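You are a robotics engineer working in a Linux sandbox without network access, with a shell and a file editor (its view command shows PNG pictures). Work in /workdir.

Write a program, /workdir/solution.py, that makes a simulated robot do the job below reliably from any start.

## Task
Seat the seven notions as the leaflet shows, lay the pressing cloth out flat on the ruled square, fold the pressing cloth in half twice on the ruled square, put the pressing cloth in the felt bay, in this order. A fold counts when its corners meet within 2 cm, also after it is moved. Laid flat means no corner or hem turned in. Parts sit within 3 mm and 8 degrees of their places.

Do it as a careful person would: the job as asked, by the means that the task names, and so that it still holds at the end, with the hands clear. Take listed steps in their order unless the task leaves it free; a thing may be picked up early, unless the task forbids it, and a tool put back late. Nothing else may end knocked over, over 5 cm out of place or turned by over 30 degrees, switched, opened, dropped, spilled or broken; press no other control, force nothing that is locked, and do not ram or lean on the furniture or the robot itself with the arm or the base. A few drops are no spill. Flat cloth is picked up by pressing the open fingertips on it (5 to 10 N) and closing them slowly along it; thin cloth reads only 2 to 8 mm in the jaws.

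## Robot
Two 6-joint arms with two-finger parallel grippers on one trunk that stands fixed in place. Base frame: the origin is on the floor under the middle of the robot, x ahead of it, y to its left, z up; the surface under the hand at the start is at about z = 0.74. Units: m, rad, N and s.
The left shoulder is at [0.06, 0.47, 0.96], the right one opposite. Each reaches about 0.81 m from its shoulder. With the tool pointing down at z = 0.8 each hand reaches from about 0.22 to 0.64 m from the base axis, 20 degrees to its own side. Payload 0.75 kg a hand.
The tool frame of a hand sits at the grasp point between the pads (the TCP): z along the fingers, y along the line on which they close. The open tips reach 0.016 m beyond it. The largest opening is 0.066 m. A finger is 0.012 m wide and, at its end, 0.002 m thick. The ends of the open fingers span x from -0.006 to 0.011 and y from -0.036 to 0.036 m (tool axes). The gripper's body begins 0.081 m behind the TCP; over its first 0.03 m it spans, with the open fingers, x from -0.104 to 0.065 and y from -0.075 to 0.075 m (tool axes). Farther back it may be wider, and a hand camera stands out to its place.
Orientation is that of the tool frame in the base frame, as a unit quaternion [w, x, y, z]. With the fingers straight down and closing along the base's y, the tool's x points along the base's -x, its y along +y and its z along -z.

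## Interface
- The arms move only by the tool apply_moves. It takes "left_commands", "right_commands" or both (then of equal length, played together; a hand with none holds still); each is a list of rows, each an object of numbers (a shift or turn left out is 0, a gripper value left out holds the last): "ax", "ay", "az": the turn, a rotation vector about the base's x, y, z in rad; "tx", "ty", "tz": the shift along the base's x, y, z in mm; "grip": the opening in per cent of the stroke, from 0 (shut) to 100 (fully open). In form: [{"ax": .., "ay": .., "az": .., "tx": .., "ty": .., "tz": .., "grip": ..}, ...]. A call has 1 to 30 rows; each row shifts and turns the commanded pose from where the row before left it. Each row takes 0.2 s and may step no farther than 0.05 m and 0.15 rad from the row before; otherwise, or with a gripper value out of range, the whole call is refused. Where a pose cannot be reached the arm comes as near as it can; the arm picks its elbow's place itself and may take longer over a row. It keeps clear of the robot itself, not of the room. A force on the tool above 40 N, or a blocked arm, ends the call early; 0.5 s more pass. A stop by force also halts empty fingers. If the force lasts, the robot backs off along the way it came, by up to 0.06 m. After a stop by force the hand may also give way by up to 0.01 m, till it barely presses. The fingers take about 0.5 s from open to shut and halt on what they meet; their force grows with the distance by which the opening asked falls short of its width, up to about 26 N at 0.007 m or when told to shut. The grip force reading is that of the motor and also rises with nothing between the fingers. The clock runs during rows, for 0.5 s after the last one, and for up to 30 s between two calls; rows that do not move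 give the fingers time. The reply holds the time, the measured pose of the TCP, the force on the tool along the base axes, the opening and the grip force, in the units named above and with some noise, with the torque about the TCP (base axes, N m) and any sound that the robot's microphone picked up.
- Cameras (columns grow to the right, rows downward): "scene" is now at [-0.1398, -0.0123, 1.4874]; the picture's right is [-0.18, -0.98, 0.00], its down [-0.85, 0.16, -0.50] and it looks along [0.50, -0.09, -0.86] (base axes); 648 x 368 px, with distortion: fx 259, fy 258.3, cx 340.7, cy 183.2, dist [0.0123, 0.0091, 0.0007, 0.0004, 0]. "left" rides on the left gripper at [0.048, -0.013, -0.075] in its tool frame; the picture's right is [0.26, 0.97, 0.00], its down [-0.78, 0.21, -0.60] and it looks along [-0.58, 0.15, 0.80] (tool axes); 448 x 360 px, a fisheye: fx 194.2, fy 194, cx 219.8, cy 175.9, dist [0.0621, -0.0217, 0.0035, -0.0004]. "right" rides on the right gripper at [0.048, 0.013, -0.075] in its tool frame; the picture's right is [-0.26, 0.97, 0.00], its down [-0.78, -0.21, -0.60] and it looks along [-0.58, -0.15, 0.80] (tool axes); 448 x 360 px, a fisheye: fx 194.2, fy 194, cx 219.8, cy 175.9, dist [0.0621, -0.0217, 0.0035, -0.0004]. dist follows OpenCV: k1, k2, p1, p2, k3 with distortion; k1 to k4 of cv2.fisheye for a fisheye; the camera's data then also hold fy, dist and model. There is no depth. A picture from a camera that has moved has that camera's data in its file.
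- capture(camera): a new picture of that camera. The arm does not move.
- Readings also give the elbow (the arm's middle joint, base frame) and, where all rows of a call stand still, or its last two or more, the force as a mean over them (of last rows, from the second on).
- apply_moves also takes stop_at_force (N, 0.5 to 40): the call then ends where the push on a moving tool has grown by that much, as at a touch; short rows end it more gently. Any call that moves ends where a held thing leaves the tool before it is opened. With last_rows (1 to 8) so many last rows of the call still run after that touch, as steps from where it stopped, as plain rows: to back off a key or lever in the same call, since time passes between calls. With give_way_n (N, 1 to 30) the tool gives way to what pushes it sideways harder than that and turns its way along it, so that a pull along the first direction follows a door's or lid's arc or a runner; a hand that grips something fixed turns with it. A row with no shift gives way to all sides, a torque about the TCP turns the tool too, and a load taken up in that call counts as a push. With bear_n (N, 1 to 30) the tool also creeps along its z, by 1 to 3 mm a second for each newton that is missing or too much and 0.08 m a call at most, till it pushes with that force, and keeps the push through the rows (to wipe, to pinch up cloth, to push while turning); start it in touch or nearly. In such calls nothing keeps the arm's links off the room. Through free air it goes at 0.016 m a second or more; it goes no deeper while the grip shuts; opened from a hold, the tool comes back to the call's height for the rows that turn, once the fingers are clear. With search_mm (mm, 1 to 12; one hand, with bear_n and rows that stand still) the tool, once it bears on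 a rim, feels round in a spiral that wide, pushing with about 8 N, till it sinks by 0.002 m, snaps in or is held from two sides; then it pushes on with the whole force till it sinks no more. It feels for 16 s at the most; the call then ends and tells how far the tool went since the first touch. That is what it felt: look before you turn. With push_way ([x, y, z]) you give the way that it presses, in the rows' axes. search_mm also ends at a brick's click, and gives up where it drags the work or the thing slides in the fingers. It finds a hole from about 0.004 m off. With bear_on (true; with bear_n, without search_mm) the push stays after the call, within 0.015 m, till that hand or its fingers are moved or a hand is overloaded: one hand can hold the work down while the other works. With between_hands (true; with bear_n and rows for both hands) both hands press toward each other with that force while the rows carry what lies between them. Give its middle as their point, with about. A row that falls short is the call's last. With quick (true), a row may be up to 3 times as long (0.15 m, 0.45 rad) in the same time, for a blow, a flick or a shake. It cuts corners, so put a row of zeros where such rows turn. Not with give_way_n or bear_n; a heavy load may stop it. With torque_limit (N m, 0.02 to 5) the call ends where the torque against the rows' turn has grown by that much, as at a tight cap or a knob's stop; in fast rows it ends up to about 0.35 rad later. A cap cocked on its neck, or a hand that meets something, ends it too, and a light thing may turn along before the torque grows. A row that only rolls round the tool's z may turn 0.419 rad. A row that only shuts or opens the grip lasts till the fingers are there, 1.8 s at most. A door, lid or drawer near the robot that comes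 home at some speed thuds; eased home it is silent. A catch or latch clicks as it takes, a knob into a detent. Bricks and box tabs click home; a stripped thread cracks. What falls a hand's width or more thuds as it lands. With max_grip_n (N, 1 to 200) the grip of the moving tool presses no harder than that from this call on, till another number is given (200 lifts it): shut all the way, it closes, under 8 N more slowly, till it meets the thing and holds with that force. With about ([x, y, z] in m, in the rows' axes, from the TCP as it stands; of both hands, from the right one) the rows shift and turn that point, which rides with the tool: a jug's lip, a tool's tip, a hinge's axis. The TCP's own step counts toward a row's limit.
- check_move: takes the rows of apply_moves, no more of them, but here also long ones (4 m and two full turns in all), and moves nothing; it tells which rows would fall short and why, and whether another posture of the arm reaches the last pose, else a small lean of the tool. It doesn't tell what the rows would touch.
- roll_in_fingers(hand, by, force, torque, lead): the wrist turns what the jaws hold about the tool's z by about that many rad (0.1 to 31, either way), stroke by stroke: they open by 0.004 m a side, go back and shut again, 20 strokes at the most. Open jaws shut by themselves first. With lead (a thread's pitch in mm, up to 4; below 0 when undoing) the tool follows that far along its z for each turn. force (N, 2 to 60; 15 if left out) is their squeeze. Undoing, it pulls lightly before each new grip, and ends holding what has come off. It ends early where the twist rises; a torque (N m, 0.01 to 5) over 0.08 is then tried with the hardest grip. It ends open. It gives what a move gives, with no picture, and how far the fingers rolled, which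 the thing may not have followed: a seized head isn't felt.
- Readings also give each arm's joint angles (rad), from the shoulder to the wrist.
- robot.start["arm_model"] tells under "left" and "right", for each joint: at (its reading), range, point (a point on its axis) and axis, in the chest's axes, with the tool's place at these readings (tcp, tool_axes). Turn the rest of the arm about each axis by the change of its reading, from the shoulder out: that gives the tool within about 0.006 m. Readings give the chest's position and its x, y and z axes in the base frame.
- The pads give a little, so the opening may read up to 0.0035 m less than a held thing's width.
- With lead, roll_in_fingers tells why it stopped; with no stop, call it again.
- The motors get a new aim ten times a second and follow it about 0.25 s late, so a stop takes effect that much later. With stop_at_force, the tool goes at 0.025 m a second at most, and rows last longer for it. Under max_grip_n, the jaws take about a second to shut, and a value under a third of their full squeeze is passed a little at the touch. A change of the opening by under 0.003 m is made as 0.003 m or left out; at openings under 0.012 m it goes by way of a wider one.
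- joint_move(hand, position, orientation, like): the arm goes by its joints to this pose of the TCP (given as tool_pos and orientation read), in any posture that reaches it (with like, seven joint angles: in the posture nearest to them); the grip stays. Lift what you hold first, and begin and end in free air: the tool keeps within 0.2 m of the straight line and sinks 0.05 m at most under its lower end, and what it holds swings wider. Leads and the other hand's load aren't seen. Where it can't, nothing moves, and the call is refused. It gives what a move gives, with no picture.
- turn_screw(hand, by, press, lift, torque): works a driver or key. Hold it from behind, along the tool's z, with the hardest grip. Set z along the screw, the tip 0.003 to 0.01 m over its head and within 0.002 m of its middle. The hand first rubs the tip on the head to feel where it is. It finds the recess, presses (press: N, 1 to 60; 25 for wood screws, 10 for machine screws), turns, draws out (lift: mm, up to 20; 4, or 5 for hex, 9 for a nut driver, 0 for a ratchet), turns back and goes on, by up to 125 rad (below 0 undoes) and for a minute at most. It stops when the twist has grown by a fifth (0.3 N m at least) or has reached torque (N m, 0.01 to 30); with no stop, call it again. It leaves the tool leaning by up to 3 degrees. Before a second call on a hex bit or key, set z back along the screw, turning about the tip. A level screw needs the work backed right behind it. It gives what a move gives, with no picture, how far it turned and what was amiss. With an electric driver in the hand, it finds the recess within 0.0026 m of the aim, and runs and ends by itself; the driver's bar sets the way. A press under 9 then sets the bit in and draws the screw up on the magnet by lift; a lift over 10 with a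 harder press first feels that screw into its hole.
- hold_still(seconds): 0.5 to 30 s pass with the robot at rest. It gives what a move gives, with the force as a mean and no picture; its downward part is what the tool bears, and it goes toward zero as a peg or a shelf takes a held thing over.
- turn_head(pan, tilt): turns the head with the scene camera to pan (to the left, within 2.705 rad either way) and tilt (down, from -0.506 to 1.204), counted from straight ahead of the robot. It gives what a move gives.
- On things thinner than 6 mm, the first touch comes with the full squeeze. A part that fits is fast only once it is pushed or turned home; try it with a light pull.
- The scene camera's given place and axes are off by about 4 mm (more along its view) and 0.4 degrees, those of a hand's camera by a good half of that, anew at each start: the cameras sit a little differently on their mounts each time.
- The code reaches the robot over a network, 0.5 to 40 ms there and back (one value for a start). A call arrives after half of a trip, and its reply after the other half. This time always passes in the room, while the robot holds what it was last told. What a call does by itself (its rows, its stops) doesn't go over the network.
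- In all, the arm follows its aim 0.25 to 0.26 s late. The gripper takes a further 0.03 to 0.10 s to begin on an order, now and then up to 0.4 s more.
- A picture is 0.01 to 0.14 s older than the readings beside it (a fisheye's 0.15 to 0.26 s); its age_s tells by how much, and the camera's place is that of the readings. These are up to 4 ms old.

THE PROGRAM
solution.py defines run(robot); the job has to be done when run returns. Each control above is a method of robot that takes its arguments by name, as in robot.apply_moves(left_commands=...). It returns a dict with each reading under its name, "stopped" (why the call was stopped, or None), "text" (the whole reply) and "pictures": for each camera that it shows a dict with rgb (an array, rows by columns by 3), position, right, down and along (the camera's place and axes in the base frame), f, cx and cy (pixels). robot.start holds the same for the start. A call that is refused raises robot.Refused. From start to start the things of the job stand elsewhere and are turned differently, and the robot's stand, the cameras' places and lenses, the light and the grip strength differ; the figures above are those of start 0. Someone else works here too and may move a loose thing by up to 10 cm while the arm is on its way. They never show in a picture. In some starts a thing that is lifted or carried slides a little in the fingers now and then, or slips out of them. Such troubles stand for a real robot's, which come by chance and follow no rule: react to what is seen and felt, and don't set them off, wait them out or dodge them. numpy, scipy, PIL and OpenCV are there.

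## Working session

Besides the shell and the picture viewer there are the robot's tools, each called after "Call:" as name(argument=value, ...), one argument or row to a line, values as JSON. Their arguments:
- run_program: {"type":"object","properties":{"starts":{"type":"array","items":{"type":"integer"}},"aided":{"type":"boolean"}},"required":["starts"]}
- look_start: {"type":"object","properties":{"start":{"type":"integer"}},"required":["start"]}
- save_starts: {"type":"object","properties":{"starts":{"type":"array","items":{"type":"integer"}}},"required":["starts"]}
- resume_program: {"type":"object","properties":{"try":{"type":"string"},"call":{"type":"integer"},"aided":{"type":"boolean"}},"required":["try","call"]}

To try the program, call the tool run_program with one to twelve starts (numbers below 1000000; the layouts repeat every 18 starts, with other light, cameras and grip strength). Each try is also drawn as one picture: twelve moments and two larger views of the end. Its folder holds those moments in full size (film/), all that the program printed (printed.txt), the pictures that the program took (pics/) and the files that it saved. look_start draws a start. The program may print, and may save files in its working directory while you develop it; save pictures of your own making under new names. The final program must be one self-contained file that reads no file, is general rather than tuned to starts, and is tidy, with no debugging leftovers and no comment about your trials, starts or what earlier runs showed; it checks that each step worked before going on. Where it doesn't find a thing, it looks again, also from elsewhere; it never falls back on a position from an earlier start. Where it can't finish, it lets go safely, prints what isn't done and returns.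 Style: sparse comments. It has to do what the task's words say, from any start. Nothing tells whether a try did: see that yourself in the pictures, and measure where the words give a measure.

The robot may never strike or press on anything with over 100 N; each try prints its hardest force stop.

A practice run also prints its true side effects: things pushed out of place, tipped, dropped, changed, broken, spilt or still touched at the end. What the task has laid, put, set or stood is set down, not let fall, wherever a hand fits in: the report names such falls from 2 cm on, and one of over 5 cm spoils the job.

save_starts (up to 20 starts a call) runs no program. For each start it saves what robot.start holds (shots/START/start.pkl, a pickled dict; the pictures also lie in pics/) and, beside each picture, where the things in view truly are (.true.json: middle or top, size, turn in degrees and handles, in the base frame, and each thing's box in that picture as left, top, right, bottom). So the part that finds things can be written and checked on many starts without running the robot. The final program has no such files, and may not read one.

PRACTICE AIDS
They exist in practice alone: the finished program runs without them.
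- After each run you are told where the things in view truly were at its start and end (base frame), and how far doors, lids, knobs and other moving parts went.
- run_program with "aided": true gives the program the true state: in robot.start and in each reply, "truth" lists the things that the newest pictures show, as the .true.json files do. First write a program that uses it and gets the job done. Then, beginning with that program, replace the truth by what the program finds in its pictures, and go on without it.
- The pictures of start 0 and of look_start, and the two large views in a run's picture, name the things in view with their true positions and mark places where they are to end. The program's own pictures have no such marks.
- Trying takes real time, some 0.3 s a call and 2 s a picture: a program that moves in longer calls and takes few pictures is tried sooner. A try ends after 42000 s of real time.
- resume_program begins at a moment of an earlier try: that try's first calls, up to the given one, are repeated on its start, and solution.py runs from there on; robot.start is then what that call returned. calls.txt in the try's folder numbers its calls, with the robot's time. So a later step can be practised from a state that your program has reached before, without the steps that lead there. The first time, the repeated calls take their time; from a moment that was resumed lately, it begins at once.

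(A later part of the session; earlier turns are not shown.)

```bash
cd /workdir; cat src/g_cloth.py; cat common.py x.sh build.py
```

```text
INSET = 0.022
HALF_HOLD = 0.125


def surroundings(rig):
    leaflet = rig.mat * Pose([MAT[0] / 2, 0, 0], turn([0, 0.35, 0]))
    return [PLATFORM, Solid(leaflet, [0, -0.24, 0], [0.05, 0.26, 0.29])] + rig.fixtures


def touching(p, yaw, lean):
    """The pose in which both fingertips touch the level of p, on either side of it."""
    R = tool_axes(yaw, lean * heading(yaw)[:2])
    return Pose(p - R @ [0.001, 0, TIP] + UP * 0.005 * abs(np.sin(lean)), R)


def pinch_pose(arm, p, ridge, width, solids, stray=0.45):
    """The easiest pose that pinches up a ridge through p, with its cost; None if there is none."""
    ridge = arm.outward(p) + wrap(ridge - arm.outward(p), np.pi)
    options = sorted(((lean ** 2 + 3 * off ** 2 + 0.1 * (ridge + off - arm.outward(p)) ** 2, ridge + off, lean)
                      for off in np.linspace(-stray, stray, 7) for lean in np.radians(np.arange(-19, 39, 3.8))))
    for cost, yaw, lean in options:
        pose = touching(p, yaw, lean)
        if arm.reaches(pose) and clearance(pose, width, solids) > 0.005:
            pose.cost = cost
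            return pose
    return None


def corner_pose(arm, corner, solids):
    return pinch_pose(arm, at_height(corner.p + INSET * corner.inward, TABLE), bearing(corner.inward), 0.05, solids)


def holds_cloth(arm):
    return 0.0007 < arm.width < 0.012


def pinch(rig, poses, width, lift=0.02):
    """Presses the open fingertips down at these poses, shuts them slowly and lifts."""
    above = {arm: pose.shifted(UP * 0.008) for arm, pose in poses.items()}
    rig.move({arm: [pose.shifted(UP * 0.03), pose] for arm, pose in above.items()}, 0.02, dict.fromkeys(poses, width))
    rig.settle(above, 0.0015, 4)
    rig.play({arm: [pose.shifted(UP * z) for z in (0.005, 0.002, 0, 0, 0)] for arm, pose in poses.items()},
             loads=np.array([0, 0, 0, 3.5, 6.5]))
    if not rig.grip(dict.fromkeys(poses, 0.0), 8):
        rig.grip(dict.fromkeys(poses, 0.0), 4)
    rig.move({arm: arm.pose.shifted(UP * lift) for arm in poses}, 0.008)
    return all(holds_cloth(arm) for arm in poses)


def survey(rig):
    rig.park(*rig.arms)
    rig.pause()
    return ClothMap(rig.scene(), rig.mat)


def hover(rig, poses):
    """Takes open hands to where their cameras have these poses' fingertips in clear view."""
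    routes = {}
    for arm, pose in poses.items():
        spot = pose.shifted(UP * 0.075)
        routes[arm] = [arm.pose.shifted(UP * np.clip(0.86 - arm.pose.p[2], 0, 0.2)), spot.shifted(UP * 0.05), spot]
    rig.move(routes, 0.035, dict.fromkeys(poses, OPENING))


def corner_near(rig, arm, p, within=0.03):
    corners = ClothMap(look_on_mat(rig, arm), rig.mat, 0.001).corners(p, within)
    return corners[0] if corners else None


def fingertip(arm, p):
    """The pose in which the shut fingers end at p."""
    lean = arm.lean_to_reach(p + UP * TIP) - np.clip((0.26 - p[0]) / 0.04, 0, 1) * np.array([0.25, 0])
    R = tool_axes(arm.outward(p), lean)
    return Pose(p - R @ [0.001, 0, TIP] + UP * 0.005 * np.sin(length(lean)), R)


def can_touch(arm, p):
    return length(arm.lean_to_reach(p + UP * TIP)) < 0.6 and p[0] > 0.21


def put_finger(rig, arm, p, load=6.0):
    pose = fingertip(arm, p)
    rig.go(arm, [arm.pose.shifted(UP * np.clip(0.84 - arm.pose.p[2], 0, 0.2)), pose.shifted(UP * 0.08),
                 pose.shifted(UP * 0.03)], width=0.0, within=0.003)
    return rig.play({arm: [pose.shifted(UP * z) for z in (0.022, 0.012, 0.005, 0.001, 0, 0)]},
                    loads=np.array([0, 0, 0, 0, 0.5, 1]) * load)


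def stroke(rig, arm, route, load=6.0, step=0.012):
    points = np.concatenate([np.linspace(a, b, int(length(b - a) / step) + 2)[1:] for a, b in zip(route, route[1:])])
    poses = [fingertip(arm, p) for p in itertools.takewhile(lambda p: can_touch(arm, p), points)]
    return bool(poses) and rig.play({arm: poses}, loads=load)


def lift(rig, *arms, by=0.05):
    rig.move({arm: arm.pose.shifted(UP * by) for arm in arms}, 0.02)


def slide(rig, route):
    """Draws the cloth along under a fingertip, with the arm that gets farthest and pulls rather than pushes."""
    def ease(arm):
        points = np.linspace(route[0], route[-1], 12)
        reached = len(list(itertools.takewhile(lambda p: can_touch(arm, p), points)))
        return reached - length(arm.lean_to_reach(route[-1] + UP * TIP))

    arm = max(rig.arms, key=ease)
    if can_touch(arm, route[0]):
        rig.park(*(other for other in rig.arms if other is not arm))
        if put_finger(rig, arm, route[0]):
            stroke(rig, arm, route)
        lift(rig, arm)


def shift_cloth(rig, local, shift):
    """Slides the cloth, known by points on it in the mat's frame, by its leading side."""
    across = np.abs((local - local.mean(0)) @ [shift[1], -shift[0]]) / length(shift)
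    depth = local @ unit(shift)
    lane = across < max(0.03, across.min() + 0.01)
    start = local[lane & (depth > depth[lane].max() - 0.025)].mean(0) - 0.008 * unit(shift)
    end = np.clip(start + shift, [-0.17, 2 * rig.cloth_y - 0.17], [0.16, 0.2])
    gate = [[0.09, 0.15]] if start[1] > 0.22 else []
    slide(rig, [rig.mat([x, y, 0]) for x, y in [start] + gate + [end]])


def bring_onto_mat(rig, middle, within):
    for _ in range(8):
        cloth = survey(rig)
        checks = find_checks(cloth.view, rig.mat)
        if checks is not None:
            local = rig.mat.local(checks)[:, :2]
            shift = np.add(middle, [0, rig.cloth_y]) - (local.min(0) + local.max(0)) / 2
            if length(shift) < within:
                return cloth
            shift_cloth(rig, local, shift * (1 + 0.015 / length(shift)))
    raise Failed("the cloth could not be brought onto the ruled square")


def held_at(rig, x, z, inward, half=HALF_HOLD):
    """Both hands with a hem, x ahead of the middle of the ruled square and z above it.

    inward is the angle from the x axis at which the diagonals run into the cloth from the held corners.
    """
    poses = {}
    for arm in rig.arms:
        p = rig.mat([x, rig.cloth_y + arm.side * half, z])
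        lean = arm.lean_to_reach(p + UP * 0.01, REACH + 0.005)
        lean = lean if length(lean) > 0.25 else 0.25 * heading(arm.outward(p))[:2]
        yaw = arm.outward(p) + np.clip(wrap(arm.twist - arm.side * inward - arm.outward(p)), -1.6, 1.6)
        R = tool_axes(yaw, lean)
        poses[arm] = Pose(p - R @ [0, 0, TIP - 0.004], R)
    return poses


def carry_hem(rig, stations, step=0.018):
    stations = [held_at(rig, *station) for station in stations]
    return rig.move({arm: [station[arm] for station in stations] for arm in rig.arms}, step)


def choose_pair(rig, corners):
    """Two neighbouring corners for the left and right hand, and the shift that brings both within reach."""
    solids, options = surroundings(rig), []
    shifts = sorted(lattice(*[np.arange(-0.09, 0.091, 0.03)] * 2, [0]), key=length)
    for pair in itertools.permutations(corners[:4], 2):
        a, b = pair
        if length(a.p - b.p) > CLOTH + 0.015 or a.p[1] < b.p[1] - 0.04:
            continue
        for shift in shifts:
            moved = [Corner(corner.p + shift, corner.hems) for corner in pair]
            if length(shift) and any((np.abs(rig.mat.local(c.p)[:2]) > MAT / 2 - 0.02).any() for c in moved):
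                continue
            poses = [corner_pose(arm, corner, solids) for arm, corner in zip(rig.arms, moved)]
            if None not in poses:
                cost = a.misfit + b.misfit + poses[0].cost + poses[1].cost + 0.7 * (not a.next_to(b)) + 6 * length(shift)
                options.append((cost, a, b, shift))
                break
    return min(options, key=lambda option: option[0])[1:] if options else None


def take_corner(rig, arm, corner, solids):
    for _ in range(4):
        pose = corner_pose(arm, corner, solids) or arm.over(at_height(corner.p, TABLE + TIP))
        hover(rig, {arm: pose})
        seen = corner_near(rig, arm, corner.p, 0.09)
        if seen is None:
            return False
        moved, corner = length(seen.p - corner.p), seen
        pose = corner_pose(arm, corner, solids)
        if moved > 0.035:
            continue
        if pose is None:
            return False
        if pinch(rig, {arm: pose}, 0.05):
            arm.twist = yaw_and_lean(pose.R)[0] - bearing(corner.inward)
            return True
    return False


def take_two_corners(rig, a, b):
    """Takes the corners one after the other; the first is lifted aside to make room for the other hand."""
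    orders = []
    for (first, own), (second, other) in itertools.permutations(zip(rig.arms, (a, b))):
        aside = other.p + 0.235 * unit(unit(own.p - other.p) + [0, 1.2 * first.side, 0])
        if length(a.p - b.p) > 0.235 and a.p[1] - b.p[1] > 0.19:
            aside = own.p
        orders.append((length(aside - rig.mat.p), first, own, aside, second, other))
    _, first, own, aside, second, other = min(orders, key=lambda order: order[0])
    if not take_corner(rig, first, own, surroundings(rig)):
        return False
    if aside is not own.p:
        yaw = yaw_and_lean(first.pose.R)[0]
        rig.move({first: [first.over(p + UP * 0.06, yaw) for p in (own.p, aside)]}, 0.015)
    return take_corner(rig, second, other, surroundings(rig) + [first.solid()]) and holds_cloth(first)


def lay_out(rig, way):
    inward = np.pi / 2 + way * np.pi / 4
    x = np.clip(rig.mat.local((rig.left.pose.p + rig.right.pose.p) / 2)[0], -0.1, 0.05)
    if not carry_hem(rig, [(x, 0.12, inward, 0.12), (x, 0.31, inward), (-way * 0.19, 0.30, inward)]):
        return False
    rig.pause(1.0)
    DEV('hang')
    for x,z in [(-0.19, 0.27), (-0.1, 0.225), (0.0,0.14),(0.1, 0.03), (0.135, 0.01)]:
        carry_hem(rig, [(way*x,z,inward)], 0.014); DEV('mid')
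    return True
import sys
_scene=Rig.scene; _lom=look_on_mat
def _tag(): 
    f=sys._getframe(2)
    return f.f_code.co_name+'<'+f.f_back.f_code.co_name
def _s(rig):
    v=_scene(rig); keep('scene '+_tag(),v); return v
Rig.scene=_s
def look_on_mat(rig,arm):
    v=_lom(rig,arm); keep(arm.name[0].upper()+' '+_tag(),v,sure=v.sure); return v
def DEV(tag,cams=''):
    keep(tag,_scene(RIG)); t=SPY.truth.get('pressing cloth')
    for a in RIG.arms:
        if a.name[0] in cams: keep(a.name[0].upper()+' '+tag,RIG.look(a))
    if t: print(SPY.n,tag,(1e3*(np.array(t['own_corners'])-SPY.truth['ruled square']['top'])).round().astype(int).tolist(),t['lies_open'],t['top_z'],[a.width for a in RIG.arms])
def resume(robot):
    rig=Rig(robot); restore(rig,STATE); _scene(rig)
    return rig,rig.left,rig.right
def begin(robot):
    rig=Rig(robot); L,R=rig.arms
    rig.park(L,R); calibrate_scene(rig); calibrate_arm(rig,R); rig.park(R); calibrate_arm(rig,L); mark(rig,'calibrated')
    return rig,L,R
def run(robot): devrun(robot,body)
_pinch=pinch; PICS=False
def pinch(rig,poses,*a,**k):
    r=_pinch(rig,poses,*a,**k)
    for arm,pose in poses.items():
        y,l=yaw_and_lean(pose.R)
        print(SPY.n,'pinch',arm.name,(1e3*rig.mat.local(pose([0,0,TIP]))).round(),'yaw',round(np.degrees(y)),'lean',round(np.degrees(length(l))),'drift',(1e3*(arm.pose.p-pose.p)).round(),'w',arm.width,r)
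        if PICS: keep(arm.name[0].upper()+' pinched',rig.look(arm))
    return r
def tip_pose(arm,p,yaw=None,margin=0.0):
    lean=arm.lean_to_reach(p+UP*TIP,REACH-margin)
    R=tool_axes(arm.outward(p) if yaw is None else yaw,lean)
    return Pose(p-R@[0.001,0,TIP]+UP*0.005*np.sin(length(lean)),R)
def put(rig,arm,pose,load,width=0.0):
    rig.move({arm:[arm.pose.shifted(UP*np.clip(0.82-arm.pose.p[2],0,1)),pose.shifted(UP*0.06),pose.shifted(UP*0.025)]},0.03,{arm:width})
    rig.settle({arm:pose.shifted(UP*0.025)},0.002,3)
    rig.play({arm:[pose.shifted(UP*z) for z in (0.018,0.01,0.004,0.001,0,0)]},loads=np.array([0,0,0,0,0.5,1])*load)
def closeup(rig,arm,p,tag):
    pose=arm.over(at_height(p,0.82)-0.02*heading(arm.outward(p)))
    rig.go(arm,[arm.pose.shifted(UP*np.clip(0.82-arm.pose.p[2],0,1)),pose],width=OPENING,within=0.01); v=look_on_mat(rig,arm); LOG[-1]['tag']=tag; LOG[-1]['spot']=p
    t=SPY.truth['pressing cloth']; C=(1e3*(np.array(t['own_corners'])-SPY.truth['ruled square']['top'])).round().astype(int)
    print(SPY.n,tag,C[np.argmin(length(C-1e3*rig.mat.local(p)))].tolist(),t['lies_open'])
def wipe(rig,arm,a,b,load,width=0.0,yaw=None):
    put(rig,arm,tip_pose(arm,a,yaw),load,width)
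    n=int(length(b-a)/0.006)
    ok=rig.play({arm:[tip_pose(arm,p,yaw) for p in np.linspace(a,b,n)]},loads=load)
    rig.move({arm:arm.pose.shifted(UP*0.05)},0.02)
def flick(rig,arm,a,out,yaw,load=4):
    put(rig,arm,tip_pose(arm,a,yaw),load,0.014)
    w=np.linspace(0.014,0.066,12)
    rig.play({arm:[tip_pose(arm,a+out*(x-0.014)/2,yaw) for x in w]},{arm:w},loads=load)
    rig.move({arm:arm.pose.shifted(UP*0.05)},0.02)
def own(rig,i=None):
    C=np.array(SPY.truth['pressing cloth']['own_corners'])-SPY.truth['ruled square']['top']+rig.mat.p
    return C if i is None else C[i]
def sides(rig):
    C=own(rig); return (1e3*length((C-np.roll(C,-1,0))[:,:2])).round().tolist()
#!/bin/bash
cd /workdir; cat common.py $1 > e.py; python3 build.py e.py $2
import sys, glob, pickle
src="\n\n".join(open(f).read() for f in sorted(glob.glob('/workdir/src/*.py')))
if len(sys.argv)>1:
    src+="\n\n"+open('/workdir/devhook.py').read()+"\n\n"
    if len(sys.argv)>2:
        S=pickle.load(open(glob.glob(f'/workdir/runs/{sys.argv[2]}*/log.pkl')[0],'rb'))[1]
        src+="STATE="+repr(S[max(S)])+"\n"
    src+=open(sys.argv[1]).read()
open('/workdir/solution.py','w').write(src)
compile(src,'solution','exec')
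```

```bash
cd /workdir; for f in e17.py e18.py e19.py e22.py; do echo "#### $f"; cat $f; done
```

```text
#### e17.py
def body(robot):
    rig,L,R=begin(robot) if 'STATE' not in globals() else resume(robot)
    cloth=bring_onto_mat(rig,[-0.025,-0.02],0.025); mark(rig,'slid')
    for k in range(3):
        C=cloth.corners(); print([(c.blue,round(float(c.misfit),2),(1e3*rig.mat.local(c.p)[:2]).round().tolist()) for c in C])
        a,b,shift=choose_pair(rig,C); print(shift)
        if not length(shift): break
        shift_cloth(rig,rig.mat.local(cloth.plan.points[cloth.mask])[:,:2],shift[:2]*1.3); cloth=survey(rig)
    ok=take_two_corners(rig,a,b); print('took',ok); mark(rig,'took')
    if ok: lay_out(rig,1 if np.cross(b.p - a.p, a.inward + b.inward)[2] < 0 else -1)
    rig.let_go(rig.arms,0.03); rig.park(L,R); DEV('laid'); print(sides(rig)); mark(rig,'laid')
#### e18.py
def body(robot):
    rig,L,R=resume(robot); m=rig.mat
    closeup(rig,L,own(rig,0),'before'); closeup(rig,L,m([-0.13,0.13,0]),'before'); closeup(rig,R,own(rig,3),'before')
    put_finger(rig,R,m([0.06,-0.06,0]))
    c=m([-0.143,0.143,0]); inward=unit([1,-1,0])
    a=c+0.075*inward+UP*0.004; b=c+0.008*inward+UP*0.003
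    pose=fingertip(L,a); rig.go(L,[pose.shifted(UP*0.06),pose.shifted(UP*0.02),pose],0.02,width=0.013,within=0.001)
    stroke(rig,L,[a,b],0,0.005); DEV('mid')
    rig.play({L:[fingertip(L,at_height(b,TABLE))]*4},loads=np.array([2,5,6,6])); DEV('mid')
    lift(rig,L,R); closeup(rig,L,c,'swept')
    rig.park(L,R); DEV('laid'); print(sides(rig)); mark(rig,'swept')
    P={a:at_height(own(rig,i),TABLE)+np.array([-0.02,-a.side*0.008,0]) for a,i in ((L,0),(R,3))}
    for a in rig.arms: put_finger(rig,a,P[a])
    DEV('mid')
    rig.play({a:[fingertip(a,P[a]+t*np.array([-0.008,a.side*0.014,0])) for t in np.linspace(0.2,1,5)] for a in rig.arms},loads=6); DEV('mid')
    lift(rig,L,R); closeup(rig,L,own(rig,0),'spread');  closeup(rig,R,own(rig,3),'spread')
    rig.park(L,R); DEV('laid'); print(sides(rig)); mark(rig,'spread')
#### e19.py
def turn_out(rig,arm,hinge,inward,size):
    r=max(0.65*size,0.012)
    route=[hinge+inward*(1.3*size+0.012)+UP*0.004]+[hinge+r*np.cos(a)*inward+UP*max(0.004,0.85*r*np.sin(a)) for a in np.radians([20,60,90,120,150])]
    end=hinge-inward*(r+0.002)
    pose=fingertip(arm,route[0]); rig.go(arm,[arm.pose.shifted(UP * np.clip(0.84 - arm.pose.p[2], 0, 0.2)),pose.shifted(UP*0.06),pose.shifted(UP*0.02),pose],0.025,width=0.013,within=0.001)
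    stroke(rig,arm,route+[end+UP*0.002],0,0.005)
    rig.play({arm:[fingertip(arm,end)]*4},loads=np.array([2,5,6,6])); DEV('mid')
def body(robot):
    rig,L,R=resume(robot); m=rig.mat
    C=survey(rig).sheet(); print([round(1e3*c.short) for c in C])
    put_finger(rig,R,m([0.06,-0.06,0]))
    closeup(rig,L,C[0].p,'before'); c=ClothMap(look_on_mat(rig,L),m,0.001).square_corner(C[0]); print(c.short)
    turn_out(rig,L,c.p+c.short*c.inward,c.inward,c.short)
    lift(rig,L,R); closeup(rig,L,c.p,'swept'); c=ClothMap(look_on_mat(rig,L),m,0.001).square_corner(C[0]); print(c.short)
    C=survey(rig).sheet(); print([round(1e3*c.short) for c in C]); DEV('laid'); print(sides(rig)); mark(rig,'flat')
    fold(rig,C)
def fold(rig,C,bite=0.03,side=0.012):
    L,R=rig.arms; m=rig.mat
    near={L:C[0],R:C[1]}; far={L:C[3],R:C[2]}
    poses={}; start={}; end={}
    for a in rig.arms:
        c=near[a]; along=c.hems[1] if a is L else c.hems[0]; hem=c.hems[0] if a is L else c.hems[1]
        start[a]=c.p+along*(bite-0.02)+hem*side
        poses[a]=pinch_pose(a,start[a],bearing(hem),0.04,surroundings(rig),0.15)
        end[a]=far[a].p-along*(bite-0.01)+hem*side
    hover(rig,poses); print(pinch(rig,poses,0.04)); DEV('mid')
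    for a in rig.arms: keep('held',rig.look(a))
    def at(a,t,z):
        p=at_height(start[a]+(end[a]-start[a])*t,TABLE+z); R_=tool_axes(yaw_and_lean(poses[a].R)[0],a.lean_to_reach(p+UP*0.012,REACH+0.005))
        return Pose(p-R_@[0,0,TIP],R_)
    for st in ([(0.15,0.055),(0.45,0.11),(0.55,0.11)],[(0.8,0.055)],[(1,0.015),(1,0.008)]):
        rig.move({a:[at(a,*s) for s in st] for a in rig.arms},0.012); DEV('mid')
    rig.let_go(rig.arms,0.04); DEV('mid'); lift(rig,L,R)
    closeup(rig,L,far[L].p,'folded'); closeup(rig,R,far[R].p,'folded')
    rig.park(L,R); DEV('laid'); mark(rig,'folded')
#### e22.py
def swing(rig,arm,C,goal,angle,spot):
    m=rig.mat; centre=np.mean([c.p for c in C],0)
    n=26; yaw0=arm.outward(spot)+0.7
    P=[]
    for t in np.linspace(0,1,n):
        p=centre+(goal-centre)*t+turn(UP*angle*t)@(spot-centre)
        R_=tool_axes(yaw0+angle*t); P.append(Pose(p-R_@[0.001,0,TIP],R_))
    rig.go(arm,[P[0].shifted(UP*0.08),P[0].shifted(UP*0.03)],width=0.025,within=0.003)
    rig.play({arm:[P[0].shifted(UP*z) for z in (0.022,0.012,0.005,0.001,0,0)]},loads=np.array([0,0,0,0,0.5,1])*6)
    rig.play({arm:P[1:]},loads=6); DEV('mid'); lift(rig,arm)
def fold(rig,C,bite=0.03,side=0.012,lean=0.56):
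    L,R=rig.arms; m=rig.mat
    near={L:C[0],R:C[1]}; far={L:C[3],R:C[2]}
    poses={}; start={}; end={}; al={}; hm={}
    for a in rig.arms:
        c=near[a]; along=al[a]=c.hems[1] if a is L else c.hems[0]; hem=hm[a]=c.hems[0] if a is L else c.hems[1]
        start[a]=c.p+along*(bite-0.02)+hem*side
        poses[a]=touching(start[a],bearing(hem),lean)
    print('gap',clearance(poses[L],0.04,[Solid(poses[R],*BODY)]),[clearance(p,0.04,[PLATFORM]) for p in poses.values()])
    hover(rig,poses); print(pinch(rig,poses,0.04)); DEV('mid')
    for a in rig.arms: keep('held',rig.look(a))
    T=own(rig); end[R]=at_height((T[0]+T[1])/2,TABLE)-al[R]*0.02+hm[R]*side
    end[L]=end[R]+start[L]-start[R]
    def at(a,t,z):
        p=at_height(start[a]+(end[a]-start[a])*t,TABLE+z); need=a.lean_to_reach(p+UP*0.012,REACH+0.005)
        ln=lean*hm[a][:2]
        for k in np.linspace(0,1,11):
            l=ln+k*(unit(heading(a.outward(p))[:2])*max(lean,length(need))-ln); R_=tool_axes(bearing(hm[a]),l); P=Pose(p-R_@[0,0,TIP],R_)
            if a.reaches(P): break
        return P
    for st in ([(0.15,0.055),(0.45,0.11),(0.55,0.11)],[(0.8,0.06)],[(1,0.022),(1,0.015)]):
        print('gap',clearance(at(L,*st[-1]),0.04,[Solid(at(R,*st[-1]),*BODY)]))
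        rig.move({a:[at(a,*s) for s in st] for a in rig.arms},0.012); DEV('mid')
    rig.let_go(rig.arms,0.04); DEV('mid'); lift(rig,L,R); rig.park(R)
    closeup(rig,L,far[L].p,'folded'); rig.park(L); closeup(rig,R,far[R].p,'folded')
    rig.park(L,R); DEV('laid'); mark(rig,'folded')
def body(robot):
    rig,L,R=resume(robot); m=rig.mat
    C=survey(rig).sheet()
    swing(rig,R,C,m([0.02,0.085,0]),-np.pi/2,C[1].p+0.04*C[1].hems[1]+0.04*C[1].hems[0])
    C=survey(rig).sheet(); DEV('laid'); mark(rig,'turned'); print([(1e3*m.local(c.p)[:2]).round().tolist() for c in C])
    fold(rig,C)
```

```bash
cd /workdir; cat devhook.py dev.py; for f in cs.py zs.py cu.py sh.py both.sh; do echo "## $f"; cat $f; done; ls runs runs/036*; ls shots | head -30; cat shots/0/pics/000_scene.true.json | head -c 5000
```

```text
import pickle, traceback, time
np.set_printoptions(precision=4,suppress=True,linewidth=170)
LOG=[]; RIG=None
_init=Rig.__init__
def _spy_init(s,r):
    global RIG
    _init(s,r); RIG=s
Rig.__init__=_spy_init
class Spy:
    def __init__(s,r): s.r=r; s.start=r.start; s.Refused=r.Refused; s.n=0; s.truth={}; s.note(r.start); s.clock=0
    def note(s,rep):
        for t in rep.get('truth',None) or []: s.truth[t['name']]=t
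    def __getattr__(s,k):
        f=getattr(s.r,k)
        def g(**kw):
            rep=f(**kw); s.n+=1; s.note(rep); s.clock=rep.get('clock',s.clock)
            if k!='check_move' and (rep['stopped'] or 'out of reach' in rep['text']):
                print('   [call',s.n,'stop]',rep['stopped'],[l[:150] for l in rep['text'].split('\n') if 'out of reach' in l])
            if 'sound' in rep['text'] or 'heard' in rep['text']: print('   [call',s.n,']',[l[:150] for l in rep['text'].split('\n') if 'sound' in l or 'heard' in l])
            return rep
        return g
def keep(tag,view,**extra):
    v=copy.copy(view); d=dict(tag=tag,scale=0.85,mat=None if RIG is None or RIG.mat is None else (RIG.mat.p,RIG.mat.R),call=SPY.n,jpg=cv2.imencode('.png',np.clip(v.rgb*0.85,0,255).round().astype(np.uint8))[1].tobytes(),p=v.pose.p,R=v.pose.R,focal=v.focal,centre=v.centre,dist=v.dist,fisheye=v.fisheye,truth=copy.deepcopy(SPY.truth),**extra)
    if hasattr(v,'mount'): d['mount']=(v.mount.p,v.mount.R)
    LOG.append(d)
def state(rig):
    return dict(mat=(rig.mat.p.tolist(),rig.mat.R.tolist()),fix=(rig.scene_fix.p.tolist(),rig.scene_fix.R.tolist()),gains={k:v.tolist() for k,v in rig.gains.items()},arms=[(a.errors.tolist(),a.doubt.tolist(),a.mount_error.tolist()) for a in rig.arms])
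def restore(rig,s):
    rig.mat=Pose(*s['mat']); rig.scene_fix=Pose(*s['fix']); rig.gains.update({k:np.array(v) for k,v in s.get('gains',{}).items()})
    for a,(e,d,m) in zip(rig.arms,s['arms']): a.errors=np.array(e); a.doubt=np.array(d); a.mount_error=np.array(m); a.pose=a.true(a.q)
STATES={}
def mark(rig,tag):
    STATES[SPY.n]=state(rig); print('== call',SPY.n,'t',SPY.clock,tag)
def devrun(robot,body):
    global SPY
    SPY=Spy(robot)
    try: body(SPY)
    except Exception: print(traceback.format_exc()[-1500:])
    pickle.dump((LOG,STATES),open('log.pkl','wb'))
import glob, pickle, json, sys
def source(parts=None):
    return "\n\n".join(open(f).read() for f in sorted(glob.glob('/workdir/src/*.py')) if parts is None or f.split('/')[-1][0] in parts)
exec(compile(source(),'merged','exec'))
open('/workdir/view/merged.py','w').write(source())
from mont import montage
np.set_printoptions(precision=4,suppress=True,linewidth=170)
def loadpic(f):
    p=json.load(open(f[:-4]+'.json')); p['rgb']=cv2.imread(f)[:,:,::-1].copy(); return p
def show(f,rgb): cv2.imwrite('/workdir/view/'+f+'.png',np.ascontiguousarray(np.clip(rgb,0,255).astype(np.uint8)[:,:,::-1]))
def truth(s):
    t={}
    for c in ['scene','left','right']:
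        for th in json.load(open(f'/workdir/shots/{s}/pics/000_{c}.true.json'))['things']: t[th['name']]=th
    return t
def shot(s): return pickle.load(open(f'/workdir/shots/{s}/start.pkl','rb'))
def qR(q): return Rotation.from_quat([q[1],q[2],q[3],q[0]]).as_matrix()
def big(rgb,S): return cv2.resize(np.clip(rgb,0,255).astype(np.uint8),None,fx=S,fy=S,interpolation=cv2.INTER_CUBIC)
def dots(im,uv,S,col=(255,0,0),r=1):
    for u in np.reshape(uv,(-1,2)):
        if np.all(abs(u)<5000): cv2.circle(im,tuple((((u+0.5)*S-0.5)*16).astype(int)),int(r*16),col,-1,cv2.LINE_AA,4)
def views(run):
    L,S=pickle.load(open(glob.glob(f'/workdir/runs/{run}*/log.pkl')[0],'rb')); out=[]
    for d in L:
        v=View.__new__(View); v.rgb=cv2.imdecode(np.frombuffer(d['jpg'],np.uint8),1).astype(np.float32)/d.get('scale',1); v.pose=Pose(d['p'],d['R'])
        for k in d:
            if k not in ('p','R','jpg'): setattr(v,k,d[k])
        if 'mount' in d: v.mount=Pose(*d['mount'])
        v.mat=Pose(*d['mat']) if d.get('mat') else Pose(*S[max(S)]['mat']) if S else None
        out.append(v)
    return out
def topview(v,xs,ys,cell,z=TABLE): return Plan(xs,ys,cell,z).draw(v)[::-1,::-1].copy()
def label(im,t):
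    im=np.ascontiguousarray(np.clip(im,0,255).astype(np.uint8)); cv2.putText(im,str(t),(3,14),0,0.45,(255,255,0),1); return im
def upright(v): return v.rgb[::-1,::-1] if v.fisheye else v.rgb
## cs.py
from t_cloth import *
ims=[]
for r in sys.argv[1].split(','):
    for v in views(r):
        if 'calibrate' in v.tag: continue
        v.tag=v.tag.replace('survey<','').replace('corner_near<','')[:24]
        if v.tag.startswith(('hang','mid','raw')) : ims.append(label(cv2.resize(v.rgb[40:290,200:460],(433,416),interpolation=cv2.INTER_CUBIC),f'{v.call} {v.tag}'))
        elif v.fisheye and not hasattr(v,'sure'): ims.append(label(cv2.resize(upright(v)[:,36:411],(433,416)),f'{v.call} {v.tag}'))
        else: ims.append(draw(v))
if len(sys.argv)>2: ims=eval('ims['+sys.argv[2]+']')
show('a',montage(ims,5,0.85))
## zs.py
from dev import *
# zoomed scene views: zs.py RUNS [slice] [cols]
V=[v for r in sys.argv[1].split(',') for v in views(r) if not v.fisheye and not v.tag.startswith('scene')]
if len(sys.argv)>2: V=eval('V['+sys.argv[2]+']')
ims=[]
for v in V:
    t=v.truth['pressing cloth']; off=v.mat.p-v.truth['ruled square']['top']
    uv=v.project(np.array(t['own_corners'])+off); c=((uv.max(0)+uv.min(0))/2).astype(int); r=int(max(60,np.ptp(uv,axis=0).max()/2+15))
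    o=np.maximum(c-r,0); S=460/(2*r); im=big(v.rgb[o[1]:o[1]+2*r,o[0]:o[0]+2*r],S)
    dots(im,uv-o,S,r=2.5)
    ims.append(label(im,f'{v.call} {v.tag} {t["lies_open"]}'))
show('a',montage(ims,int(sys.argv[3]) if len(sys.argv)>3 else 4,1.0))
## cu.py
from dev import *
V=[v for r in sys.argv[1].split(',') for v in views(r) if hasattr(v,'spot') or v.tag.startswith('laid')]
if len(sys.argv)>2: V=eval('V['+sys.argv[2]+']')
ims=[]
for v in V:
    t=v.truth['pressing cloth']; off=v.mat.p-v.truth['ruled square']['top']
    c,r=(v.spot,0.08) if hasattr(v,'spot') else (v.mat.p,0.21)
    P=Plan(c[0]+np.array([-r,r]),c[1]+np.array([-r,r]),r/200); im=np.clip(P.draw(v)[::-1,::-1],0,255).astype(np.uint8).copy()
    dots(im,np.array(im.shape[1::-1])-1-P.index(v.on_level(v.project(np.array(t['own_corners'])+off),TABLE)),1,r=2.5)
    ims.append(label(im,f'{v.call} {v.tag} {t["lies_open"]}'))
show('a',montage(ims,int(sys.argv[3]) if len(sys.argv)>3 else 4,1.0))
## sh.py
from dev import *
# sheet overlays: sh.py RUNS tagprefixes [slice] [cols]
def draw(v,S=1.3):
    M=ClothMap(v,v.mat); C=M.sheet(); t=v.truth.get('pressing cloth')
    im=big(M.plan.draw(v)[::-1,::-1],S); H,W=M.mask.shape
    def px(p): return tuple(int(z) for z in ((np.array([W,H])-0.5-M.plan.index(p))*S))
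    if t and 'ruled square' in v.truth:
        for c in t['own_corners']: cv2.circle(im,px(np.array(c)+v.mat.p-v.truth['ruled square']['top']),3,(255,120,0),-1)
    for i,c in enumerate(C or []):
        for h in c.hems: cv2.line(im,px(c.p),px(c.p+0.06*h),(255,0,0),1)
        cv2.circle(im,px(c.tip),2,(0,0,0),-1)
        cv2.putText(im,f'{1e3*c.short:.0f}',px(c.p-0.02*c.inward+[0,0.012,0]),0,0.5,(0,0,0),1)
        cv2.putText(im,f'{1e3*length(c.p-C[i-1].p):.0f}',px((c.p+C[i-1].p)/2+[0,0.02,0]),0,0.5,(200,0,0),2)
    return label(im,f'{v.call} {v.tag[:22]} {M.area/0.09:.2f} ({t["lies_open"] if t else ""}) enc {M.enclosed:.2f}')
if __name__=='__main__':
    V=[v for r in sys.argv[1].split(',') for v in views(r) if v.tag.startswith(tuple(sys.argv[2].split(',')))]
    if len(sys.argv)>3: V=eval('V['+sys.argv[3]+']')
    show('a',montage([draw(v) for v in V],int(sys.argv[4]) if len(sys.argv)>4 else 4,1.0))
## both.sh
#!/bin/bash
# both.sh RUN zs-slice
cd /workdir; python3 cu.py $1 : 4; cp view/a.png view/b.png; python3 zs.py $1 ${2:-:} 5; python3 - <<'P'
import cv2, numpy as np
a,b=cv2.imread('/workdir/view/a.png'),cv2.imread('/workdir/view/b.png')
a=cv2.resize(a,None,fx=0.7,fy=0.7); w=max(a.shape[1],b.shape[1])
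cv2.imwrite('/workdir/view/a.png',np.vstack([cv2.copyMakeBorder(x,0,0,0,w-x.shape[1],0) for x in (a,b)]))
P
runs:
002_start1
003_start0
004_start0
004_start5
005_start0
006_start0
006_start3
007_start0
008_start0
009_start0
010_start0
011_start0
012_start0
013_start0
014_start0
015_start0
016_start11
016_start3
017_start3
018_start3
019_start3
020_start3
021_start3
022_start3
023_start3
024_start3
025_start3
026_start3
027_start3
028_start3
029_start3
030_start3
031_start3
032_start3
033_start3
034_start3
035_start3
036_start3

runs/036_start3:
calls.txt
film
film.png
log.pkl
pics
printed.txt
solution.py
0
1
10
11
12
13
14
15
16
17
2
3
4
5
6
7
8
9
{"time_s": 0.0, "things": [{"name": "blue cotton reel", "centre": [0.363, 0.155, 0.764], "size": [0.032, 0.03, 0.04], "yaw": 179.0, "tilt": 0, "foot_top_z": [0.744, 0.784], "box": [258, 167, 270, 182]}, {"name": "red cotton reel", "centre": [0.37, 0.352, 0.764], "size": [0.032, 0.03, 0.04], "yaw": -89.0, "tilt": 0, "foot_top_z": [0.744, 0.784], "box": [195, 174, 211, 189]}, {"name": "black cotton reel", "centre": [0.392, 0.268, 0.764], "size": [0.032, 0.03, 0.04], "yaw": 78.0, "tilt": 0, "foot_top_z": [0.744, 0.784], "box": [223, 165, 237, 179]}, {"name": "tailors thimble", "centre": [0.297, 0.219, 0.755], "size": [0.021, 0.02, 0.023], "yaw": 163.0, "tilt": 0, "foot_top_z": [0.744, 0.767], "box": [242, 192, 250, 200]}, {"name": "round tape measure", "centre": [0.281, 0.357, 0.755], "size": [0.045, 0.045, 0.022], "yaw": 74.0, "tilt": 0, "foot_top_z": [0.744, 0.766], "box": [192, 199, 209, 215]}, {"name": "little pincushion", "centre": [0.293, 0.271, 0.763], "size": [0.038, 0.038, 0.038], "yaw": -150.0, "tilt": 0, "foot_top_z": [0.744, 0.782], "box": [220, 192, 236, 206]}, {"name": "chalk pen", "centre": [0.311, 0.174, 0.776], "size":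 [0.016, 0.016, 0.064], "yaw": 47.0, "tilt": 0, "foot_top_z": [0.744, 0.808], "box": [254, 181, 263, 194]}, {"name": "pressing cloth", "centre": [0.52, 0.341, 0.756], "corners": [[0.473, 0.446, 0.741], [0.461, 0.26, 0.748], [0.577, 0.243, 0.755], [0.589, 0.436, 0.741]], "top_z": 0.789, "own_corners": [[0.473, 0.446, 0.741], [0.46, 0.3, 0.74], [0.578, 0.287, 0.741], [0.589, 0.436, 0.741]], "lies_open": 0.3, "box": [181, 126, 243, 166]}, {"name": "ruled square", "top": [0.4, -0.08, 0.74], "size": [0.38, 0.36], "yaw": -90.0}, {"name": "felt bay", "top": [0.475, -0.415, 0.748], "size": [0.236, 0.216], "yaw": -90.0}, {"name": "pink notions tray", "centre": [0.323, 0.255, 0.746], "size": [0.27, 0.19, 0.012], "yaw": -89.0, "tilt": 0, "foot_top_z": [0.74, 0.752], "box": [189, 162, 278, 226]}, {"name": "patched orange t-shirt", "centre": [0.756, 0.321, 0.778], "corners": [[0.642, 0.295, 0.75], [0.76, 0.221, 0.746], [0.847, 0.295, 0.762], [0.781, 0.412, 0.796]], "top_z": 0.858, "own_corners": [[0.786, 0.298, 0.745], [0.728, 0.309, 0.745], [0.661, 0.288, 0.745], [0.806, 0.364, 0.745]], "lies_open": 0.17, "neck": [0.721, 0.325, 0.804], "box": [191, 76, 246, 121]}, {"name": "mending basket", "centre": [0.745, 0.315, 0.767], "size": [0.22, 0.29, 0.055], "yaw": -90.0, "tilt": 0, "foot_top_z": [0.74, 0.795], "box": [184, 69, 250, 135]}]}
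```

View /workdir/start0/pics/000_scene.png

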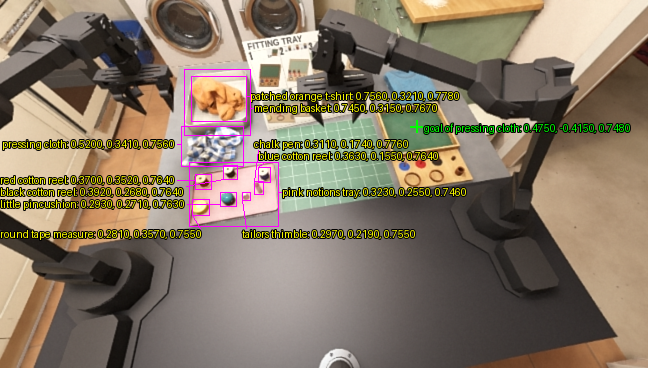

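```bash
cd /workdir; python3 - <<'P'
s=open('e22.py').read()
new='''def finger_at(arm,p,yaw):
    lean = arm.lean_to_reach(p + UP * TIP) - np.clip((0.26 - p[0]) / 0.04, 0, 1) * np.array([0.25, 0])
    R = tool_axes(yaw, lean)
    return Pose(p - R @ [0.001, 0, TIP] + UP * 0.005 * np.sin(length(lean)), R)
def swing(rig,C,goal,angle):
    L,R=rig.arms; centre=np.mean([c.p for c in C],0)
    spots={L:C[0].p+0.035*C[0].hems[0]+0.04*C[0].hems[1],R:C[1].p+0.035*C[1].hems[1]+0.04*C[1].hems[0]}
    P={}
    for a in rig.arms:
        P[a]=[]
        for t in np.linspace(0,1,28):
            p=centre+(goal-centre)*min(1,1.6*t)+turn(UP*angle*t)@(spots[a]-centre)*(1+0.02*min(1,4*t))
            P[a].append(finger_at(a,p,a.outward(spots[a])+angle*(t-(0.6 if a is L else 0.2))))
    print('gap',min(clearance(l,0,[Solid(r,*BODY)]) for l,r in zip(P[L],P[R])))
    rig.move({a:[P[a][0].shifted(UP*0.1),P[a][0].shifted(UP*0.03)] for a in P},0.03,dict.fromkeys(P,0.0))
    rig.settle({a:P[a][0].shifted(UP*0.03) for a in P},0.003)
    rig.play({a:[P[a][0].shifted(UP*z) for z in (0.022,0.012,0.005,0.001,0,0)] for a in P},loads=np.array([0,0,0,0,0.5,1])*6)
    rig.play({a:P[a][1:14] for a in P},loads=6); DEV('mid')
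    rig.play({a:P[a][14:] for a in P},loads=6); DEV('mid'); lift(rig,L,R)
'''
s=new+s[s.index('def fold'):]
s=s.replace("swing(rig,R,C,m([0.02,0.085,0]),-np.pi/2,C[1].p+0.04*C[1].hems[1]+0.04*C[1].hems[0])","swing(rig,C,m([-0.005,0.07,0]),-np.pi/2)")
open('e23.py','w').write(s)
P
./x.sh e23.py 033
```

```text
(no output)
```

Call:
resume_program(
  try="033_start3",
  call=229,
  aided=true,
)

```text
start 3: the program ran to its end; ended at 473 s after 49 calls; force stops 0; side effects: none; picture: runs/037_start3/film.png
truly, at the start (base frame, m): blue cotton reel middle [0.334, 0.115, 0.764], turned -46.0 degrees; red cotton reel middle [0.315, 0.236, 0.764], turned -20.0 degrees; black cotton reel middle [0.345, 0.179, 0.764], turned -22.0 degrees; tailors thimble middle [0.392, 0.263, 0.755], turned -48.0 degrees; round tape measure middle [0.455, 0.065, 0.751], turned -150.0 degrees; little pincushion middle [0.266, 0.125, 0.763], turned 104.0 degrees; chalk pen middle [0.252, 0.062, 0.776], turned -48.0 degrees; pressing cloth middle [0.52, 0.241, 0.756], its own corners [[0.473, 0.346, 0.741], [0.46, 0.2, 0.74], [0.578, 0.187, 0.741], [0.589, 0.336, 0.741]], 30% lying open; ruled square top [0.4, -0.18, 0.74], turned -90.0 degrees; felt bay top [0.475, -0.515, 0.748], turned -90.0 degrees; pink notions tray middle [0.312, 0.165, 0.746], turned -90.0 degrees; leaflet middle [0.701, -0.163, 0.873], turned -93.0 degrees; wooden fitting tray middle [0.41, -0.515, 0.758], turned -90.0 degrees
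truly, at the end (base frame, m): blue cotton reel middle [0.334, 0.115, 0.764], turned -46.0 degrees; red cotton reel middle [0.315, 0.236, 0.764], turned -20.0 degrees; black cotton reel middle [0.345, 0.179, 0.764], turned -22.0 degrees; tailors thimble middle [0.392, 0.263, 0.755], turned -48.0 degrees; round tape measure middle [0.439, 0.031, 0.751], turned 166.0 degrees; little pincushion middle [0.266, 0.125, 0.763], turned 104.0 degrees; chalk pen middle [0.277, 0.07, 0.752], turned -71.0 degrees; pressing cloth middle [0.463, -0.098, 0.746], its own corners [[0.539, -0.177, 0.743], [0.542, -0.167, 0.742], [0.53, -0.17, 0.758], [0.416, -0.073, 0.764]], 26% lying open; ruled square top [0.4, -0.18, 0.74], turned -90.0 degrees; felt bay top [0.475, -0.515, 0.748], turned -90.0 degrees; wooden fitting tray middle [0.41, -0.515, 0.758], turned -90.0 degrees; pink notions tray middle [0.312, 0.165, 0.746], turned -90.0 degrees
gap -0.039083835415319894
10 mid [[164, 127, 3], [156, 143, 1], [-20, -98, 16], [-39, -98, 1]] 0.52 0.759 [0.0, 0.0]
12 mid [[152, 0, 4], [161, 14, 2], [-136, 5, 16], [-148, 16, 1]] 0.52 0.757 [0.0, 0.0]
17 laid [[151, -2, 4], [160, 11, 2], [-137, 6, 16], [-149, 17, 1]] 0.53 0.756 [0.0, 0.0]
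== call 17 t 415.0 turned
[[-150.0, 153.0], [-150.0, 2.0], [164.0, 2.0], [152.0, 147.0]]
gap 0.046712213458810874 [np.float64(0.02205091047209995), np.float64(0.02044482302251388)]
23 pinch left [-140.  140.    4.] yaw -90 lean 32 drift [ 3.  2. 15.] w 0.0017 True
23 pinch right [-140.   15.    4.] yaw 90 lean 32 drift [ 1. -2. 19.] w 0.0014 True
True
24 mid [[140, 4, 4], [143, 15, 2], [-139, 1, 30], [-161, 28, 1]] 0.51 0.773 [0.0017, 0.0014]
gap 0.04840672364583868
30 mid [[139, 4, 3], [142, 15, 2], [-1, 7, 112], [-43, 108, 1]] 0.33 0.86 [0.0017, 0.0014]
gap 0.04840672364583868
32 mid [[139, 4, 3], [142, 15, 2], [67, 10, 63], [-31, 110, 14]] 0.28 0.81 [0.0017, 0.0014]
gap 0.037555124547252745
34 mid [[139, 4, 3], [143, 13, 3], [123, 12, 18], [14, 107, 23]] 0.25 0.767 [0.0017, 0.0014]
36 mid [[138, 3, 3], [142, 13, 2], [109, 3, 11], [15, 107, 23]] 0.26 0.767 [0.0398, 0.0405]
42 folded [142, 13, 2] 0.26
47 folded [142, 13, 2] 0.26
49 laid [[139, 3, 3], [142, 13, 2], [130, 10, 18], [16, 107, 24]] 0.26 0.768 [0.0656, 0.066]
== call 49 t 472.8 folded
```

```bash
cd /workdir; ./both.sh 037
```

```text
(no output)
```

View /workdir/view/a.png

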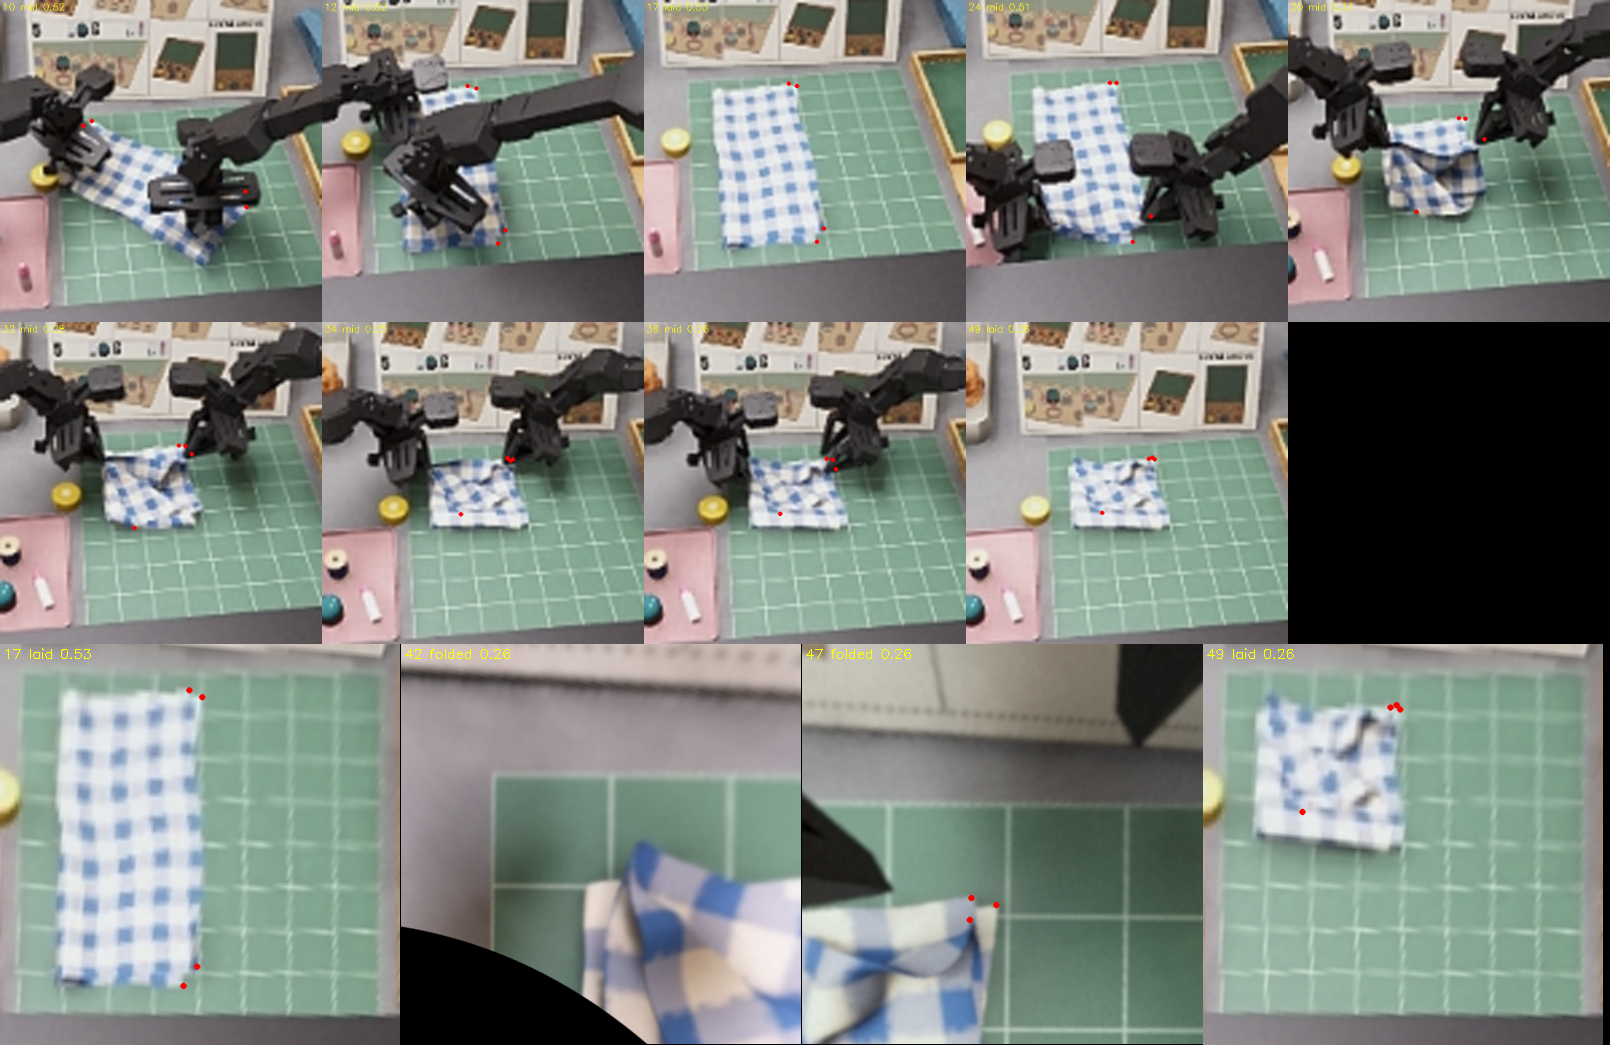

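```bash
cd /workdir; python3 - <<'P'
s=open('e23.py').read()
s=s[:s.index('def body')]
s=s.replace("start[a]=c.p+along*(bite-0.02)+hem*side","start[a]=c.p+along*(bite-0.02)+hem*side[a is R]").replace("side=0.012","side=(0.012,0.028)").replace("hm[R]*side","hm[R]*side[1]")
s=s.replace("    for a in rig.arms: keep('held',rig.look(a))","    for a in rig.arms: keep('held',rig.look(a))")
s+='''def body(robot):
    rig,L,R=resume(robot); m=rig.mat
    C=survey(rig).sheet(); fold(rig,C)
'''
open('e24.py','w').write(s)
P
cat > hv.py <<'P'
from dev import *
V=[v for r in sys.argv[1].split(',') for v in views(r) if v.fisheye and v.tag.startswith(tuple(sys.argv[2].split(',')))]
if len(sys.argv)>3: V=eval('V['+sys.argv[3]+']')
show('a',montage([label(big(upright(v),1),f'{v.call} {v.tag}') for v in V],4,1.0))
P
./x.sh e24.py 037
```

```text
(no output)
```

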